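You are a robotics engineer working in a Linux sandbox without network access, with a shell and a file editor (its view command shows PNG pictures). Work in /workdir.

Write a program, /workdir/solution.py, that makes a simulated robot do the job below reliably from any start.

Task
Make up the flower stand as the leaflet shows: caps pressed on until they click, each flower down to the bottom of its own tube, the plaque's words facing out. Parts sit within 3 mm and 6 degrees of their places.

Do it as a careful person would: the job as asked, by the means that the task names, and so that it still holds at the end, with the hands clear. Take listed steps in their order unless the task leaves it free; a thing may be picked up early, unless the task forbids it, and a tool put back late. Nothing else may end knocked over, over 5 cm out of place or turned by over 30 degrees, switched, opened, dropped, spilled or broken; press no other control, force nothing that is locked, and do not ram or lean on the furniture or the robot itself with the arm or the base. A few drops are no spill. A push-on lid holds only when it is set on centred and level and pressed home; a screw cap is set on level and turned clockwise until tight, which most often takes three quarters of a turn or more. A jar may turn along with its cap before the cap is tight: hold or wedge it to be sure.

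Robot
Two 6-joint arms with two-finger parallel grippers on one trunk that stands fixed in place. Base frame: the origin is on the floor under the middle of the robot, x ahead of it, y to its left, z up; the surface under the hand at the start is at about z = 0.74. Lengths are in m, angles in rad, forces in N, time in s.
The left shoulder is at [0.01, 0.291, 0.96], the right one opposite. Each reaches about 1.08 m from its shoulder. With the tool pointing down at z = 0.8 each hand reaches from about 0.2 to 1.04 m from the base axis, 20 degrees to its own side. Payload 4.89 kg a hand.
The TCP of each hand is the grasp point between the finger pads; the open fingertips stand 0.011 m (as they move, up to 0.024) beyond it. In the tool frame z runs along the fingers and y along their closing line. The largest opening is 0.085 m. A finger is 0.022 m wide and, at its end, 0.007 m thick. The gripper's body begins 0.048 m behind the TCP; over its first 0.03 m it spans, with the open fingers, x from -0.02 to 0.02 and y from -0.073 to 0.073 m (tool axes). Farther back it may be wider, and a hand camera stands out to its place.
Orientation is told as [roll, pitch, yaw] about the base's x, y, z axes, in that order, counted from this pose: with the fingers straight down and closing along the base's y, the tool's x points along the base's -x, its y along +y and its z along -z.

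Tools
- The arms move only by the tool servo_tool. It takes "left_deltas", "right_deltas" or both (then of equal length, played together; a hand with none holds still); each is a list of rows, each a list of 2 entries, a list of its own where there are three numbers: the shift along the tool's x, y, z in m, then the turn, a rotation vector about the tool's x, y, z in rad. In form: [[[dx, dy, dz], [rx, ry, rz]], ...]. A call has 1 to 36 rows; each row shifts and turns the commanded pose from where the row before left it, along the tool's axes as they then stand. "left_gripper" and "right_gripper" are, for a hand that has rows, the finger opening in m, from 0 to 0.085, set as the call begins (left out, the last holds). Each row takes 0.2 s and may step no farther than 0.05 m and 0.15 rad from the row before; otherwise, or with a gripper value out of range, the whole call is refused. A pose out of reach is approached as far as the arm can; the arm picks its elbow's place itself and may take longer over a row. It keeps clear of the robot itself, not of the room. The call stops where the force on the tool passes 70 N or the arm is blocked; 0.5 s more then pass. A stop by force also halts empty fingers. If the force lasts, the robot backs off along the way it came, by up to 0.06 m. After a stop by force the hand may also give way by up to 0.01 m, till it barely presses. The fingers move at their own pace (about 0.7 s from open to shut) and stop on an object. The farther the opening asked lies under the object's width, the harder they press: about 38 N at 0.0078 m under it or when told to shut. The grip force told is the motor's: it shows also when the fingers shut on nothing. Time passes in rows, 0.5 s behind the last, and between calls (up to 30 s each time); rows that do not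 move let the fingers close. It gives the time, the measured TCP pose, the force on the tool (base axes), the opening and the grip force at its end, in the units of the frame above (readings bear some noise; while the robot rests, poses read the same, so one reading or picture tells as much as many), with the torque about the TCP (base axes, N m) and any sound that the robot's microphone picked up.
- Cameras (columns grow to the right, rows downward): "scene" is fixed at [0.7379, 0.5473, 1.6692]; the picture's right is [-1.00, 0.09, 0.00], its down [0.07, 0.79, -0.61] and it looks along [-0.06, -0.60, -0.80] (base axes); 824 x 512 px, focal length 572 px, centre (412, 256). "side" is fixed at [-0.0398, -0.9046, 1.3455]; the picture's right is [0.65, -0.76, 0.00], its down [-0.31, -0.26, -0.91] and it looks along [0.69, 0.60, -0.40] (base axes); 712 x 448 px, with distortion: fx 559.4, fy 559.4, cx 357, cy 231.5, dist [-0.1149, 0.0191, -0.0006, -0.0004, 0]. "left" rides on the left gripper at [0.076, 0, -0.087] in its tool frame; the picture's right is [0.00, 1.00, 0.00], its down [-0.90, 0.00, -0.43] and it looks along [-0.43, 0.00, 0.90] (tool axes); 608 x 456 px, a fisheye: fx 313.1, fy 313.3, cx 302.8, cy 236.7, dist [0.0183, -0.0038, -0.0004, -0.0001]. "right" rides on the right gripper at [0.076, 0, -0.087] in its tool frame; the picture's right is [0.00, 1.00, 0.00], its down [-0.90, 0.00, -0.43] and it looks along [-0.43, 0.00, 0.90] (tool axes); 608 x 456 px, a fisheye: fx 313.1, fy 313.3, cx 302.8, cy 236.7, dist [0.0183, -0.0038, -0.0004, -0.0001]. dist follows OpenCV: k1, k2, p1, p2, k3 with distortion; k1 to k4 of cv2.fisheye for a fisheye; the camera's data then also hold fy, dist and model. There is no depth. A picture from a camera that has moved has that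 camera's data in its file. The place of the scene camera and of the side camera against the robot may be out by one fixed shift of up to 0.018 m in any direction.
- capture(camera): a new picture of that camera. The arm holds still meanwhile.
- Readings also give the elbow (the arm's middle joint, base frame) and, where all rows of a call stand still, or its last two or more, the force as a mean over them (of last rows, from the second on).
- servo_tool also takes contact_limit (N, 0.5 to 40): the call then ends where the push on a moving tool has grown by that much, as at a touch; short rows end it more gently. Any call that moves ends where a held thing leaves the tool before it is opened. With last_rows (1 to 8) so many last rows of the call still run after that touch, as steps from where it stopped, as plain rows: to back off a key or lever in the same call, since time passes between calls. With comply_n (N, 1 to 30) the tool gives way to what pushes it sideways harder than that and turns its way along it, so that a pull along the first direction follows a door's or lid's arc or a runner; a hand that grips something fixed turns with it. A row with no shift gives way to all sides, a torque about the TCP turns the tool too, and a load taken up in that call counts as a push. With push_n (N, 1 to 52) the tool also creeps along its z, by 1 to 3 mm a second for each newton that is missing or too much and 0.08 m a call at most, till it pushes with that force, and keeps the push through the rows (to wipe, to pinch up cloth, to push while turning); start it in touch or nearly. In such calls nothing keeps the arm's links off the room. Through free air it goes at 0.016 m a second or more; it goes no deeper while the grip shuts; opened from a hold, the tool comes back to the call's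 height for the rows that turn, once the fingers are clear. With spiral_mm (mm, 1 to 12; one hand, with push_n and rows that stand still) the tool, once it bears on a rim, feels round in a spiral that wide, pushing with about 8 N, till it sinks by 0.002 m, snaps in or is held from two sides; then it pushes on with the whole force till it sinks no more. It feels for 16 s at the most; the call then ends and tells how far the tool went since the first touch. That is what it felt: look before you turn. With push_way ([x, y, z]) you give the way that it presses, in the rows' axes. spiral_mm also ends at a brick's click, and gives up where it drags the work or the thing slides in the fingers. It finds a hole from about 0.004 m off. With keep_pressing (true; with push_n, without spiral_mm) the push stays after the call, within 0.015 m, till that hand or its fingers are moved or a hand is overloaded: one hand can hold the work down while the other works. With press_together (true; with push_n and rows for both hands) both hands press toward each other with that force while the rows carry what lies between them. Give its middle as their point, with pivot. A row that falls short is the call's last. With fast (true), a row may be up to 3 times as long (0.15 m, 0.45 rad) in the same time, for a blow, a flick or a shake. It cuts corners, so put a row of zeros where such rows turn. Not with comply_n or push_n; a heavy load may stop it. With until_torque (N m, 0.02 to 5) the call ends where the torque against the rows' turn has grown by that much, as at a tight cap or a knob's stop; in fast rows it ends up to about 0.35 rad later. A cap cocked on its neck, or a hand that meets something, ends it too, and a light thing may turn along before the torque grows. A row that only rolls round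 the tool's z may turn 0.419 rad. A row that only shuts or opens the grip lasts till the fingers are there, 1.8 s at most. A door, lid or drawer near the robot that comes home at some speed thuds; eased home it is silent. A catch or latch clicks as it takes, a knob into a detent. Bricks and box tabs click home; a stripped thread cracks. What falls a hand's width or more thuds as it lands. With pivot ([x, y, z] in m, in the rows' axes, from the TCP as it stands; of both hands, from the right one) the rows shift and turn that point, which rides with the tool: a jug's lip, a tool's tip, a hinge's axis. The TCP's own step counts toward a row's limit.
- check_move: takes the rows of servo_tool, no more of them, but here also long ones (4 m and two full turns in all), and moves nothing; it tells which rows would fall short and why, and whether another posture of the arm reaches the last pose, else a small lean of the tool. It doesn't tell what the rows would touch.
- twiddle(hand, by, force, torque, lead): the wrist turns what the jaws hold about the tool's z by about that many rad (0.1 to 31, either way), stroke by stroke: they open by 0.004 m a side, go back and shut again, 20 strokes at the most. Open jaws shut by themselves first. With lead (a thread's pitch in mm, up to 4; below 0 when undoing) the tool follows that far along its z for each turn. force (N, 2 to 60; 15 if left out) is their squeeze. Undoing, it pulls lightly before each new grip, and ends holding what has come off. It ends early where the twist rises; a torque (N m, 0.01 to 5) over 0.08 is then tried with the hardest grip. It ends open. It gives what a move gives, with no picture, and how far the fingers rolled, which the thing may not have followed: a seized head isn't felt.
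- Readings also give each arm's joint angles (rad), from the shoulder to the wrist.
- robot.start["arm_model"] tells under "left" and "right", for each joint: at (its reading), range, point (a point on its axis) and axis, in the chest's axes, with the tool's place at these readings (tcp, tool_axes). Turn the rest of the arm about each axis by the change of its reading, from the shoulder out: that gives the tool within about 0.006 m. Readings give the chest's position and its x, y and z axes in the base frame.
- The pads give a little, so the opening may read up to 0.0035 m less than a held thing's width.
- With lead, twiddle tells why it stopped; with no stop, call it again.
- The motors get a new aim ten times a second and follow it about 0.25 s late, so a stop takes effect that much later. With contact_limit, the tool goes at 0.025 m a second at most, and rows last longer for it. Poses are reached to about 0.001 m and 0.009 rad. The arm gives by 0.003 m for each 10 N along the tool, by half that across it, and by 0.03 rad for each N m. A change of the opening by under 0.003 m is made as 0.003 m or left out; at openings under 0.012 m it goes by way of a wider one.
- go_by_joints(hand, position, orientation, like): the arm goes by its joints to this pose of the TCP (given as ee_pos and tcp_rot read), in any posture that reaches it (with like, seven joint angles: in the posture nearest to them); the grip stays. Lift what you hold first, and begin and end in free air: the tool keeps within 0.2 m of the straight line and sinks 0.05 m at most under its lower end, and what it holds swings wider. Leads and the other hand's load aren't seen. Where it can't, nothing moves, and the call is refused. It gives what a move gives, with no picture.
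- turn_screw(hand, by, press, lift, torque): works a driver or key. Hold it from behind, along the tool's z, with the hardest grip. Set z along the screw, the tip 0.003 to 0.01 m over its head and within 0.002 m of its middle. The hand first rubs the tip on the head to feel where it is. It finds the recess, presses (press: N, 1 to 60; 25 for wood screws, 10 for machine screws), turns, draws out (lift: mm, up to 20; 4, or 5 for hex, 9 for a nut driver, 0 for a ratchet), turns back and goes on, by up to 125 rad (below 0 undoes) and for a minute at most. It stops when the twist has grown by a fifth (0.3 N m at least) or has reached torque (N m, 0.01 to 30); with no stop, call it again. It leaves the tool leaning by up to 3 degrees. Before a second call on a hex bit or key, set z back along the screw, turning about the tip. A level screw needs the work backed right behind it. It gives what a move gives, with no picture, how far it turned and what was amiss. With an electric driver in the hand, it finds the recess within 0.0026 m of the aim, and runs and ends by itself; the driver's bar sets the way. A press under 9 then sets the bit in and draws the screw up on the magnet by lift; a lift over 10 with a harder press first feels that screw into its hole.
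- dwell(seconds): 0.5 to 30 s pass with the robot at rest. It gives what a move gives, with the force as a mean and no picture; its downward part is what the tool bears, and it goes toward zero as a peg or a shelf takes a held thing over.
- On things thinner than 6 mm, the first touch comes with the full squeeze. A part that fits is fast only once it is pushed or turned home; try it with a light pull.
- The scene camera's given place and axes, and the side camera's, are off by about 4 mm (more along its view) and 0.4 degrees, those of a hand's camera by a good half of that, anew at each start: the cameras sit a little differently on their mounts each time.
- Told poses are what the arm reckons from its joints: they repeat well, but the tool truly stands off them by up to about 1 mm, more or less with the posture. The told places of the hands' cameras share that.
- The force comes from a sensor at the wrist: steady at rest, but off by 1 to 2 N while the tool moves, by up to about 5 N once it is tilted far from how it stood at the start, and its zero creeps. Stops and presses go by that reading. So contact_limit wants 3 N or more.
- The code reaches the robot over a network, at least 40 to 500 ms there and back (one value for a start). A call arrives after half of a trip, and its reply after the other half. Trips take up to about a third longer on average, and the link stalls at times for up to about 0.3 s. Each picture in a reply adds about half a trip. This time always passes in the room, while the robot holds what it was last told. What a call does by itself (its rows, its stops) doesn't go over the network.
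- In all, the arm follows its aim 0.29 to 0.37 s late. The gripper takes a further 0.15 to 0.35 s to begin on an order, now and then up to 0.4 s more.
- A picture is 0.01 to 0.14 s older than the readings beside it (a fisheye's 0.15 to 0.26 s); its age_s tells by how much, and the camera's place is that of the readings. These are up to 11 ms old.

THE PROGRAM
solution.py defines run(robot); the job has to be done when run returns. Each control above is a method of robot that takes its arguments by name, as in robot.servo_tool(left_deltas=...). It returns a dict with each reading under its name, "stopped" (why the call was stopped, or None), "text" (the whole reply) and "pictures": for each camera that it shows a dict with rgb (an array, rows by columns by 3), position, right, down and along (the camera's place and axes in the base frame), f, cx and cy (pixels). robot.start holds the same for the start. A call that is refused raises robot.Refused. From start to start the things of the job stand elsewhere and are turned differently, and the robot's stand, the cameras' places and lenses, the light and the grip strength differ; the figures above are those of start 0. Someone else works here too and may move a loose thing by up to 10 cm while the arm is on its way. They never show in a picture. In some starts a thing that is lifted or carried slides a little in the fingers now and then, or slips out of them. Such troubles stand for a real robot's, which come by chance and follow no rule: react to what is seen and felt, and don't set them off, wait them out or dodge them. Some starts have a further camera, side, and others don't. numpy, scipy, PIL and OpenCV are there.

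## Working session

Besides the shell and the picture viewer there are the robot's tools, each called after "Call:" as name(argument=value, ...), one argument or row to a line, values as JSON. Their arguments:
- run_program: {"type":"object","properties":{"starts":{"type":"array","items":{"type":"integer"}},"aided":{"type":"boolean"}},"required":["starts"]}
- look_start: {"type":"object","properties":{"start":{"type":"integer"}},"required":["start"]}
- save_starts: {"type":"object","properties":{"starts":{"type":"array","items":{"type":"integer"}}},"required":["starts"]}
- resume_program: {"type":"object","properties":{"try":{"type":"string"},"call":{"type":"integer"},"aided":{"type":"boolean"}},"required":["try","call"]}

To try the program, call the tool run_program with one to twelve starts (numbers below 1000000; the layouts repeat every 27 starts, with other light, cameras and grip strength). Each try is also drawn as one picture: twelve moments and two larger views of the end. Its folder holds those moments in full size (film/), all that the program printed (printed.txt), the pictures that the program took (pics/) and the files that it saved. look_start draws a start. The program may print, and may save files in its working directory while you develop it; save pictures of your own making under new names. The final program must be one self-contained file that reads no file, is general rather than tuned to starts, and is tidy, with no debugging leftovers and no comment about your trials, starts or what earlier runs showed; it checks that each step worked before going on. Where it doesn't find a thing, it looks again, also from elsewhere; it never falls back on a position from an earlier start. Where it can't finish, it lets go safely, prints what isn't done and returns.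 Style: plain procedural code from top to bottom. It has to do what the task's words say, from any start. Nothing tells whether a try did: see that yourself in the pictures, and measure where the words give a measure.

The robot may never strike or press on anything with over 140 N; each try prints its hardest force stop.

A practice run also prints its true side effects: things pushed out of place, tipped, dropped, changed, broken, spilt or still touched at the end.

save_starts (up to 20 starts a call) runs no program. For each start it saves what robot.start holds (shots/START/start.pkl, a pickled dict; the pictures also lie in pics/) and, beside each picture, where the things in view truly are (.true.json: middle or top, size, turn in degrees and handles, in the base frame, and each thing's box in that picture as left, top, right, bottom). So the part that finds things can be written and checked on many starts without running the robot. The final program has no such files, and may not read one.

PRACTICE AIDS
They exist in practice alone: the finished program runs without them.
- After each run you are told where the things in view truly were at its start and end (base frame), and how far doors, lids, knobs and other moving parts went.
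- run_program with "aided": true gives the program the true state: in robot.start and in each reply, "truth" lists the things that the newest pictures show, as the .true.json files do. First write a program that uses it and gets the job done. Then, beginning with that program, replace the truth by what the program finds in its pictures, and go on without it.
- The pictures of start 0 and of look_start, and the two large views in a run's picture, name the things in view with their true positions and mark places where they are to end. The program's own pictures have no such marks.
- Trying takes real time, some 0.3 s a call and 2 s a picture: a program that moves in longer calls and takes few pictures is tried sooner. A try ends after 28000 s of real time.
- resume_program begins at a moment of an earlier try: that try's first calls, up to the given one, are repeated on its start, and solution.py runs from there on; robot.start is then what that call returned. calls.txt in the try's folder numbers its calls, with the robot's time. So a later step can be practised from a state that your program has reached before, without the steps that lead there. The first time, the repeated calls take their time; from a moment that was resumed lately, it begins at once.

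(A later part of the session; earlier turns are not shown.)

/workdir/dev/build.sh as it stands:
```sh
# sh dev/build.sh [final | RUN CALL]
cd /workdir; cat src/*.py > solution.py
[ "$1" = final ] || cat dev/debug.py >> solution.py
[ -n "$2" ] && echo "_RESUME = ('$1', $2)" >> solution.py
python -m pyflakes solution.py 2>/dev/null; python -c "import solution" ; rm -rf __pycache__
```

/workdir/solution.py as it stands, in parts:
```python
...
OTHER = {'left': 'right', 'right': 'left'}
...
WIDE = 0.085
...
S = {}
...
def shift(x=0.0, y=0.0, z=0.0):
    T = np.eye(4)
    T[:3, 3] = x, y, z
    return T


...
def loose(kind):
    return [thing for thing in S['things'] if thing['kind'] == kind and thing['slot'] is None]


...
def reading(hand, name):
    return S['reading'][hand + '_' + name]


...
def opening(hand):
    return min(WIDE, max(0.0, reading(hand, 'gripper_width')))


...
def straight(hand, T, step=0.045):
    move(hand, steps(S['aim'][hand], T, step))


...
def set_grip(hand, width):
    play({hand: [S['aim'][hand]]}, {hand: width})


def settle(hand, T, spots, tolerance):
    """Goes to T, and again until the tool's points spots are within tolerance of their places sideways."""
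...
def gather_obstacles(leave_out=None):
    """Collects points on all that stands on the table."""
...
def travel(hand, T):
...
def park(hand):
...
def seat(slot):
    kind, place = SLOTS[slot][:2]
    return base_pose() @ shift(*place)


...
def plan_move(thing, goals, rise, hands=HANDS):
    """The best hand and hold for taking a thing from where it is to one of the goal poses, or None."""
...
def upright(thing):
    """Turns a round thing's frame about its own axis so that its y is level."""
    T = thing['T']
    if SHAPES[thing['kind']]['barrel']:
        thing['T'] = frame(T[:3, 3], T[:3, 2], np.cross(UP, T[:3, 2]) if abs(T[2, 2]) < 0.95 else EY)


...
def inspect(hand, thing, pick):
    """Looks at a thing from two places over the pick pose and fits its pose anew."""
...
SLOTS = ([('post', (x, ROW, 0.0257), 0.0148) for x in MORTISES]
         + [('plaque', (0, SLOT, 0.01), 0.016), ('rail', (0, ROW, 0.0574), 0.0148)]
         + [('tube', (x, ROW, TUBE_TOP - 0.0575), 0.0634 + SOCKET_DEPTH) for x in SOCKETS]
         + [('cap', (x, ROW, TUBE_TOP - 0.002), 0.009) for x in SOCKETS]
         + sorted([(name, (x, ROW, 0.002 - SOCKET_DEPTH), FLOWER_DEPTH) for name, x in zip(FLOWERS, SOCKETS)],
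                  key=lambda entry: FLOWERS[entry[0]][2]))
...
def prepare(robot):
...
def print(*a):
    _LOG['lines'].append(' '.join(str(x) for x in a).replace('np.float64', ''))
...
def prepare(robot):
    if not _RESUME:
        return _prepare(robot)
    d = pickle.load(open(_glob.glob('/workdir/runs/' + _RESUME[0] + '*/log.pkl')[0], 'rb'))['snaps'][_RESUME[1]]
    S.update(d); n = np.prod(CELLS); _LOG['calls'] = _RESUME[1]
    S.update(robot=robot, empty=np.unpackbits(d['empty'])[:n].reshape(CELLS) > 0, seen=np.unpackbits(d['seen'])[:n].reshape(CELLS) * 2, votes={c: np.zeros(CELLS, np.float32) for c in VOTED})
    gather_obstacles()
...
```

Call:
resume_program(
  try="018_start2",
  call=34,
)

```text
start 2: the program ran to its end; ended at 333 s after 153 calls; force stops 0; side effects: ts daisy broken; ts gerbera broken; ts carnation broken; picture: runs/023_start2/film.png
truly, at the start (base frame, m): slate stand base middle [0.607, 0.053, 0.752], turned -92.0 degrees; stand post middle [0.502, 0.438, 0.78], turned -102.0 degrees; stand post middle [0.569, 0.26, 0.78], turned -161.0 degrees; top rail middle [0.471, -0.04, 0.746], turned 86.0 degrees; water tube middle [0.739, 0.38, 0.805], turned -84.0 degrees; short rose middle [0.485, -0.211, 0.752], turned -73.0 degrees; water tube middle [0.744, 0.321, 0.805], turned -84.0 degrees; short daisy middle [0.861, -0.454, 0.754], turned -169.0 degrees; water tube middle [0.75, 0.261, 0.805], turned -84.0 degrees; short gerbera middle [0.547, -0.412, 0.755], turned 141.0 degrees; water tube middle [0.756, 0.201, 0.805], turned -84.0 degrees; short carnation middle [0.759, -0.07, 0.754], turned -151.0 degrees; gift plaque middle [0.616, -0.211, 0.772], turned -103.0 degrees; tube cap middle [0.469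, 0.362, 0.747], turned -115.0 degrees; tube cap middle [0.51, 0.213, 0.747], turned -31.0 degrees; tube cap middle [0.829, 0.43, 0.747], turned 90.0 degrees
truly, at the end (base frame, m): slate stand base middle [0.607, 0.053, 0.752], turned -92.0 degrees; stand post middle [0.502, 0.438, 0.78], turned -102.0 degrees; stand post middle [0.569, 0.26, 0.78], turned -161.0 degrees; top rail middle [0.471, -0.04, 0.746], turned 86.0 degrees; water tube middle [0.739, 0.38, 0.805], turned -84.0 degrees; short rose middle [0.483, -0.212, 0.752], turned -73.0 degrees; water tube middle [0.744, 0.321, 0.805], turned -84.0 degrees; short daisy middle [0.862, -0.454, 0.754], turned -169.0 degrees; water tube middle [0.75, 0.261, 0.805], turned -84.0 degrees; short gerbera middle [0.54, -0.427, 0.752], turned -125.0 degrees; water tube middle [0.756, 0.201, 0.805], turned -84.0 degrees; short carnation middle [0.758, -0.07, 0.754], turned -150.0 degrees; gift plaque middle [0.616, -0.211, 0.772], turned -103.0 degrees; tube cap middle [0.469, 0.362, 0.747], turned -115.0 degrees; tube cap middle [0.51, 0.213, 0.747], turned -31.0 degrees; tube cap middle [0.829, 0.43, 0.747], turned 90.0 degrees
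placed 0 cpu 5 |
```

```bash
cd /workdir; cat $(ls -d runs/* | tail -1)/log.txt | cut -c1-200 | tr -d ',()' 
```

```text
0   look gerbera 0.9 [1.1 3.8]
1 gerbera left | asked 3 4.8 11.0 4.5 10.7
2 gerbera left | asked 3 4.0 41.5 3.2 39.5
3 gerbera left | asked 2 3.5 14.2 3.2 13.4
4 gerbera left | asked 3 3.5 13.6 3.5 13.7
5 gerbera left | asked 1 0.0 35.3 0.0 35.1
6   look rose 0.97 [2.4 7. ]
7 rose left | asked 7 7.7 1.8 7.7 1.4
8 rose left | asked 6 7.2 2.8 7.2 2.6
9 rose left | asked 5.5 7.2 4.3 7.2 3.4
10 rose left | asked 5 5.1 4.0 4.8 3.4
11 rose left | asked 4.5 4.8 6.9 4.8 7.0
12 rose left | asked 4 5.1 7.1 4.8 6.8
13 rose left | asked 3.5 5.1 7.1 4.8 6.9
14 rose left | asked 3 4.5 41.4 4.0 40.7
15 rose left | asked 2.5 4.8 15.4 4.5 15.0
16 rose left | asked 2 4.8 15.4 4.5 15.2
17 rose left | asked 1.5 4.5 41.3 4.0 40.5
18 rose left | asked 1 4.5 40.6 4.0 40.9
19 rose left | asked 3 4.5 40.7 4.0 40.4
20 rose left | asked 3 4.8 41.8 4.0 40.7
21 rose left | asked 4.5 4.8 6.8 4.8 6.5 | asked 1.5 4.8 6.6 4.8 7.1
22 rose left | asked 0 4.5 40.8 4.0 40.6 | asked 3.5 4.5 10.5 4.5 10.4
23 rose left | asked 7 8.0 0.2 8.0 0.2 | asked 4 4.8 5.1 4.8 4.2
24 rose left | asked 6.5 6.1 0.1 6.1 0.0 | asked 3.5 4.8 7.9 4.8 7.5
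25   look daisy 0.97 [1.5 4.3]
26 daisy right | asked 3 4.8 13.0 4.5 12.8
27 daisy right | asked 3 3.5 39.8 3.2 40.2
28 daisy right | asked 2 3.5 13.7 3.2 13.5
29 daisy right | asked 3 3.2 39.3 2.9 39.0
30   look carnation 0.93 [1.4 2.1]
31 carnation left | asked 6 6.4 0.1 6.4 0.0 | asked 3 4.5 13.8 4.0 13.8
32 carnation left | asked 6.5 6.1 0.1 6.1 0.0 | asked 3 4.5 14.9 4.0 15.0
33 carnation left | asked 7 8.0 0.1 8.0 0.1 | asked 3 4.5 41.4 3.2 39.5
```

```bash
cd /workdir; cat > dev/exp5.py <<'E'
def _run(robot):
    prepare(robot)
    for slot in (13, 15):
        kind = SLOTS[slot][0]; thing = loose(kind)[0]; upright(thing)
        plan = plan_move(thing, [seat(slot)], 0.138); hand = plan['hand']
        gather_obstacles(); park(OTHER[hand]); set_grip(hand, WIDE)
        inspect(hand, thing, plan['pick'])
        plan = plan_move(thing, [seat(slot)], 0.138, [hand]); gather_obstacles()
        set_grip(hand, plan['opening']); above = shift(z=0.04) @ plan['pick']
        travel(hand, above); settle(hand, above, np.zeros(3), 0.0008); straight(hand, plan['pick'], 0.01)
        for w in (5.5, 5, 4.5, 4, 3.5, 3, 2.5):
            out = []
            for first in (24, 13, w + 3.2):
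                out.append('| %.1f:' % first)
                for n in range(5):
                    if first < 12: set_grip(hand, 0.013)
                    set_grip(hand, first * 1e-3)
                    set_grip(hand, w * 1e-3)
                    out.append('%.1f/%.0f' % (opening(hand) * 1e3, reading(hand, 'gripper_force')))
            print(kind, w, *out)
        print(S['reading']['text'].split('\n')[-3:])
        set_grip(hand, plan['opening']); straight(hand, above)
E
sh dev/build.sh 018_start2 34; cat dev/exp5.py >> solution.py
```

```text
(no output)
```

Call:
resume_program(
  try="018_start2",
  call=34,
)

```text
start 2: the program ran to its end; ended at 886 s after 514 calls; force stops 0; side effects: ts carnation broken; picture: runs/024_start2/film.png
truly, at the start (base frame, m): slate stand base middle [0.607, 0.053, 0.752], turned -92.0 degrees; stand post middle [0.502, 0.438, 0.78], turned -102.0 degrees; stand post middle [0.569, 0.26, 0.78], turned -161.0 degrees; top rail middle [0.471, -0.04, 0.746], turned 86.0 degrees; water tube middle [0.739, 0.38, 0.805], turned -84.0 degrees; short rose middle [0.485, -0.211, 0.752], turned -73.0 degrees; water tube middle [0.744, 0.321, 0.805], turned -84.0 degrees; short daisy middle [0.861, -0.454, 0.754], turned -169.0 degrees; water tube middle [0.75, 0.261, 0.805], turned -84.0 degrees; short gerbera middle [0.547, -0.412, 0.755], turned 141.0 degrees; water tube middle [0.756, 0.201, 0.805], turned -84.0 degrees; short carnation middle [0.759, -0.07, 0.754], turned -151.0 degrees; gift plaque middle [0.616, -0.211, 0.772], turned -103.0 degrees; tube cap middle [0.469, 0.362, 0.747], turned -115.0 degrees; tube cap middle [0.51, 0.213, 0.747], turned -31.0 degrees; tube cap middle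 [0.829, 0.43, 0.747], turned 90.0 degrees
truly, at the end (base frame, m): slate stand base middle [0.607, 0.053, 0.752], turned -92.0 degrees; stand post middle [0.502, 0.438, 0.78], turned -102.0 degrees; stand post middle [0.569, 0.26, 0.78], turned -161.0 degrees; top rail middle [0.471, -0.04, 0.746], turned 86.0 degrees; water tube middle [0.739, 0.38, 0.805], turned -84.0 degrees; short rose middle [0.482, -0.212, 0.752], turned -73.0 degrees; water tube middle [0.744, 0.321, 0.805], turned -84.0 degrees; short daisy middle [0.861, -0.454, 0.754], turned -169.0 degrees; water tube middle [0.75, 0.261, 0.805], turned -84.0 degrees; short gerbera middle [0.547, -0.412, 0.755], turned 141.0 degrees; water tube middle [0.756, 0.201, 0.805], turned -84.0 degrees; short carnation middle [0.759, -0.072, 0.754], turned -151.0 degrees; gift plaque middle [0.616, -0.211, 0.772], turned -103.0 degrees; tube cap middle [0.469, 0.362, 0.747], turned -115.0 degrees; tube cap middle [0.51, 0.213, 0.747], turned -31.0 degrees; tube cap middle [0.829, 0.43, 0.747], turned 90.0 degrees
placed 0 cpu 4 |
```

```bash
cd /workdir; cat $(ls -d runs/* | tail -1)/log.txt | cut -c1-200 | tr -d ',()' 
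```

```text
0   look rose 0.96 [2.  3.5]
1 rose 5.5 | 24.0: 6.4/4 6.4/0 6.4/0 6.1/4 6.1/0 | 13.0: 6.1/0 6.1/0 6.1/0 5.6/0 5.6/0 | 8.7: 6.4/0 6.1/0 5.1/3 6.4/0 6.1/0
2 rose 5 | 24.0: 5.6/0 5.6/0 5.1/2 6.1/0 6.1/0 | 13.0: 6.1/0 5.6/0 5.6/0 5.1/1 6.1/0 | 8.2: 5.6/0 5.1/3 5.6/0 5.1/3 5.6/0
3 rose 4.5 | 24.0: 4.8/8 4.8/7 4.8/7 4.8/7 4.8/7 | 13.0: 4.8/7 4.8/6 4.8/6 4.8/7 4.8/7 | 7.7: 4.8/8 4.8/8 4.8/8 4.8/7 5.1/5
4 rose 4 | 24.0: 4.8/6 4.8/6 4.8/7 4.8/7 4.8/7 | 13.0: 4.8/7 4.8/7 4.8/6 4.8/6 4.8/6 | 7.2: 4.8/8 5.1/7 4.8/8 5.1/5 5.1/5
5 rose 3.5 | 24.0: 4.8/7 4.8/7 4.8/7 4.8/7 4.8/7 | 13.0: 4.8/7 4.8/6 4.8/7 4.8/6 4.8/7 | 6.7: 4.8/7 4.8/7 4.8/7 4.8/7 4.8/7
6 rose 3 | 24.0: 4.5/41 4.5/41 4.5/41 4.5/41 4.5/41 | 13.0: 4.8/15 4.5/42 4.5/41 4.5/42 4.5/40 | 6.2: 4.8/42 4.8/41 4.8/42 4.8/42 4.8/42
7 rose 2.5 | 24.0: 4.8/15 4.8/16 4.8/15 4.8/16 4.8/16 | 13.0: 4.8/15 4.8/16 4.8/15 4.8/15 4.8/16 | 5.7: 4.8/18 8.0/2 10.9/0 9.6/2 10.9/0
8 ["left joints allow a turn about the tool's z of: [1.047 -4.887]" 'chest position: [0.0001 -0.0002 0.9598]' 'chest axes: [[1.0 0.0 0.0] [0.0 1.0 0.0] [0.0 0.0 1.0]]']
9   look carnation 0.91 [1.4 2.7]
10 carnation 5.5 | 24.0: 4.8/1 6.1/0 6.1/0 6.1/0 5.6/0 | 13.0: 5.6/0 4.8/1 6.1/0 6.1/0 6.1/0 | 8.7: 6.4/0 4.8/2 6.1/0 5.6/0 6.1/0
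11 carnation 5 | 24.0: 5.6/0 5.6/0 4.8/3 6.1/0 6.1/0 | 13.0: 6.1/0 5.6/0 5.6/0 4.8/1 6.1/0 | 8.2: 6.1/0 5.6/0 5.6/0 4.8/3 6.1/0
12 carnation 4.5 | 24.0: 4.8/8 4.8/7 4.8/7 4.8/6 4.8/6 | 13.0: 4.8/7 4.8/7 4.8/7 4.8/6 4.8/7 | 7.7: 4.8/7 4.8/8 4.8/5 4.8/5 4.8/8
13 carnation 4 | 24.0: 4.8/7 4.8/7 4.8/7 4.8/7 4.8/7 | 13.0: 4.8/7 4.8/8 4.8/7 4.8/7 4.8/7 | 7.2: 4.8/7 4.8/7 4.8/6 4.8/4 4.8/8
14 carnation 3.5 | 24.0: 4.8/7 4.8/7 4.8/8 4.8/6 4.8/7 | 13.0: 4.8/7 4.8/6 4.8/7 4.8/7 4.8/7 | 6.7: 4.8/12 4.8/6 4.8/7 4.8/8 4.8/7
15 carnation 3 | 24.0: 4.0/40 3.2/40 3.2/39 3.2/40 2.9/40 | 13.0: 3.2/39 2.9/40 3.2/40 3.2/39 2.9/40 | 6.2: 3.2/12 3.2/12 3.2/40 3.2/12 3.2/40
16 carnation 2.5 | 24.0: 3.2/14 3.2/13 3.2/14 3.2/13 3.2/13 | 13.0: 3.2/14 3.2/14 3.2/13 3.2/14 3.2/14 | 5.7: 3.5/14 4.0/1 10.9/0 11.2/1 10.4/1
17 ["left joints allow a turn about the tool's z of: [2.269 -3.84]" 'chest position: [0.0001 -0.0002 0.9598]' 'chest axes: [[1.0 0.0 0.0] [0.0 1.0 0.0] [0.0 0.0 1.0]]']
```

```bash
cd /workdir; cat > dev/exp5.py <<'E'
def _run(robot):
    prepare(robot)
    for slot in (12, 13, 14, 15):
        kind = SLOTS[slot][0]; thing = loose(kind)[0]; upright(thing)
        plan = plan_move(thing, [seat(slot)], 0.138); hand = plan['hand']
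        gather_obstacles(); park(OTHER[hand]); set_grip(hand, WIDE)
        inspect(hand, thing, plan['pick'])
        plan = plan_move(thing, [seat(slot)], 0.138, [hand]); gather_obstacles()
        set_grip(hand, plan['opening']); above = shift(z=0.04) @ plan['pick']
        travel(hand, above); settle(hand, above, np.zeros(3), 0.0008); straight(hand, plan['pick'], 0.01)
        if kind == 'rose':
            for w in (4.5, 4, 3.5):
                out = []
                for first in (9, 11, 16, 20, 26, 29.5, 33, 40):
                    out.append('| %.1f:' % first)
                    for n in range(3):
                        if first < 12: set_grip(hand, 0.015)
                        set_grip(hand, first * 1e-3)
                        if n: straight(hand, plan['pick'] @ shift(y=0.0015 * (-1) ** n))
                        set_grip(hand, w * 1e-3)
                        out.append('%.1f/%.0f' % (opening(hand) * 1e3, reading(hand, 'gripper_force')))
                print(kind, w, *out)
        else:
            out = []
            for n in range(10):
                set_grip(hand, 0.0075)
                set_grip(hand, 0.004)
                out.append('%.1f/%.0f' % (opening(hand) * 1e3, reading(hand, 'gripper_force')))
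                set_grip(hand, 0.0175)
                straight(hand, plan['pick'] @ shift(y=0.001 * (-1) ** n))
            print(kind, *out)
        set_grip(hand, plan['opening']); straight(hand, above)
E
sh dev/build.sh 018_start2 34; cat dev/exp5.py >> solution.py
```

```text
(no output)
```

Call:
resume_program(
  try="018_start2",
  call=34,
)

```text
start 2: the program ran to its end; ended at 691 s after 380 calls; force stops 0; side effects: none; picture: runs/025_start2/film.png
truly, at the start (base frame, m): slate stand base middle [0.607, 0.053, 0.752], turned -92.0 degrees; stand post middle [0.502, 0.438, 0.78], turned -102.0 degrees; stand post middle [0.569, 0.26, 0.78], turned -161.0 degrees; top rail middle [0.471, -0.04, 0.746], turned 86.0 degrees; water tube middle [0.739, 0.38, 0.805], turned -84.0 degrees; short rose middle [0.485, -0.211, 0.752], turned -73.0 degrees; water tube middle [0.744, 0.321, 0.805], turned -84.0 degrees; short daisy middle [0.861, -0.454, 0.754], turned -169.0 degrees; water tube middle [0.75, 0.261, 0.805], turned -84.0 degrees; short gerbera middle [0.547, -0.412, 0.755], turned 141.0 degrees; water tube middle [0.756, 0.201, 0.805], turned -84.0 degrees; short carnation middle [0.759, -0.07, 0.754], turned -151.0 degrees; gift plaque middle [0.616, -0.211, 0.772], turned -103.0 degrees; tube cap middle [0.469, 0.362, 0.747], turned -115.0 degrees; tube cap middle [0.51, 0.213, 0.747], turned -31.0 degrees; tube cap middle [0.829, 0.43, 0.747], turned 90.0 degrees
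truly, at the end (base frame, m): slate stand base middle [0.607, 0.053, 0.752], turned -92.0 degrees; stand post middle [0.502, 0.438, 0.78], turned -102.0 degrees; stand post middle [0.569, 0.26, 0.78], turned -161.0 degrees; top rail middle [0.471, -0.04, 0.746], turned 86.0 degrees; water tube middle [0.739, 0.38, 0.805], turned -84.0 degrees; short rose middle [0.483, -0.213, 0.752], turned -72.0 degrees; water tube middle [0.744, 0.321, 0.805], turned -84.0 degrees; short daisy middle [0.861, -0.454, 0.754], turned -170.0 degrees; water tube middle [0.75, 0.261, 0.805], turned -84.0 degrees; short gerbera middle [0.547, -0.412, 0.755], turned 142.0 degrees; water tube middle [0.756, 0.201, 0.805], turned -84.0 degrees; short carnation middle [0.76, -0.071, 0.754], turned -151.0 degrees; gift plaque middle [0.616, -0.211, 0.772], turned -103.0 degrees; tube cap middle [0.469, 0.362, 0.747], turned -115.0 degrees; tube cap middle [0.51, 0.213, 0.747], turned -31.0 degrees; tube cap middle [0.829, 0.43, 0.747], turned 90.0 degrees
placed 0 cpu 5 |
```

```bash
cd /workdir; cat $(ls -d runs/* | tail -1)/log.txt | grep -v short | cut -c1-300 | tr -d ',()' 
```

```text
0   look gerbera 0.93 [1.2 3.3]
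1 gerbera 4.8/8 4.8/5 4.8/4 4.8/5 4.8/7 4.8/4 4.8/8 4.8/5 4.8/6 4.8/8
2   look rose 0.97 [1.9 6.1]
3 rose 4.5 | 9.0: 5.1/6 4.8/7 4.8/7 | 11.0: 4.8/7 5.1/7 4.8/7 | 16.0: 4.8/7 5.1/7 4.8/7 | 20.0: 4.8/7 4.8/6 4.8/7 | 26.0: 4.8/6 4.8/7 4.8/7 | 29.5: 4.8/7 4.8/7 4.8/7 | 33.0: 4.8/7 4.8/7 4.8/6 | 40.0: 4.8/6 4.8/7 4.8/7
4 rose 4 | 9.0: 4.8/7 4.8/7 4.8/7 | 11.0: 4.8/6 5.1/8 4.8/7 | 16.0: 4.8/7 4.8/7 4.8/6 | 20.0: 4.8/7 4.8/7 4.8/6 | 26.0: 4.8/7 5.1/7 4.8/7 | 29.5: 4.8/7 5.1/7 4.8/7 | 33.0: 4.8/7 4.8/7 4.8/7 | 40.0: 4.8/8 4.8/7 4.8/7
5 rose 3.5 | 9.0: 4.8/7 4.8/6 4.8/7 | 11.0: 4.8/7 4.8/7 4.8/7 | 16.0: 4.8/7 4.8/7 4.8/7 | 20.0: 4.8/7 4.8/8 4.8/7 | 26.0: 4.8/6 4.8/7 4.8/7 | 29.5: 4.8/7 5.1/7 4.8/7 | 33.0: 4.8/7 4.8/6 4.8/6 | 40.0: 4.8/7 4.8/7 4.8/6
6   look daisy 0.97 [0.7 2.6]
7 daisy 4.8/4 4.8/8 4.8/7 4.8/7 4.8/8 4.8/4 4.8/7 4.8/7 4.8/6 4.8/4
9   look carnation 0.94 [1.1 4.1]
10 carnation 4.8/4 4.8/6 4.8/8 4.8/5 4.8/8 4.8/7 4.8/8 4.8/7 4.8/7 4.8/8
```

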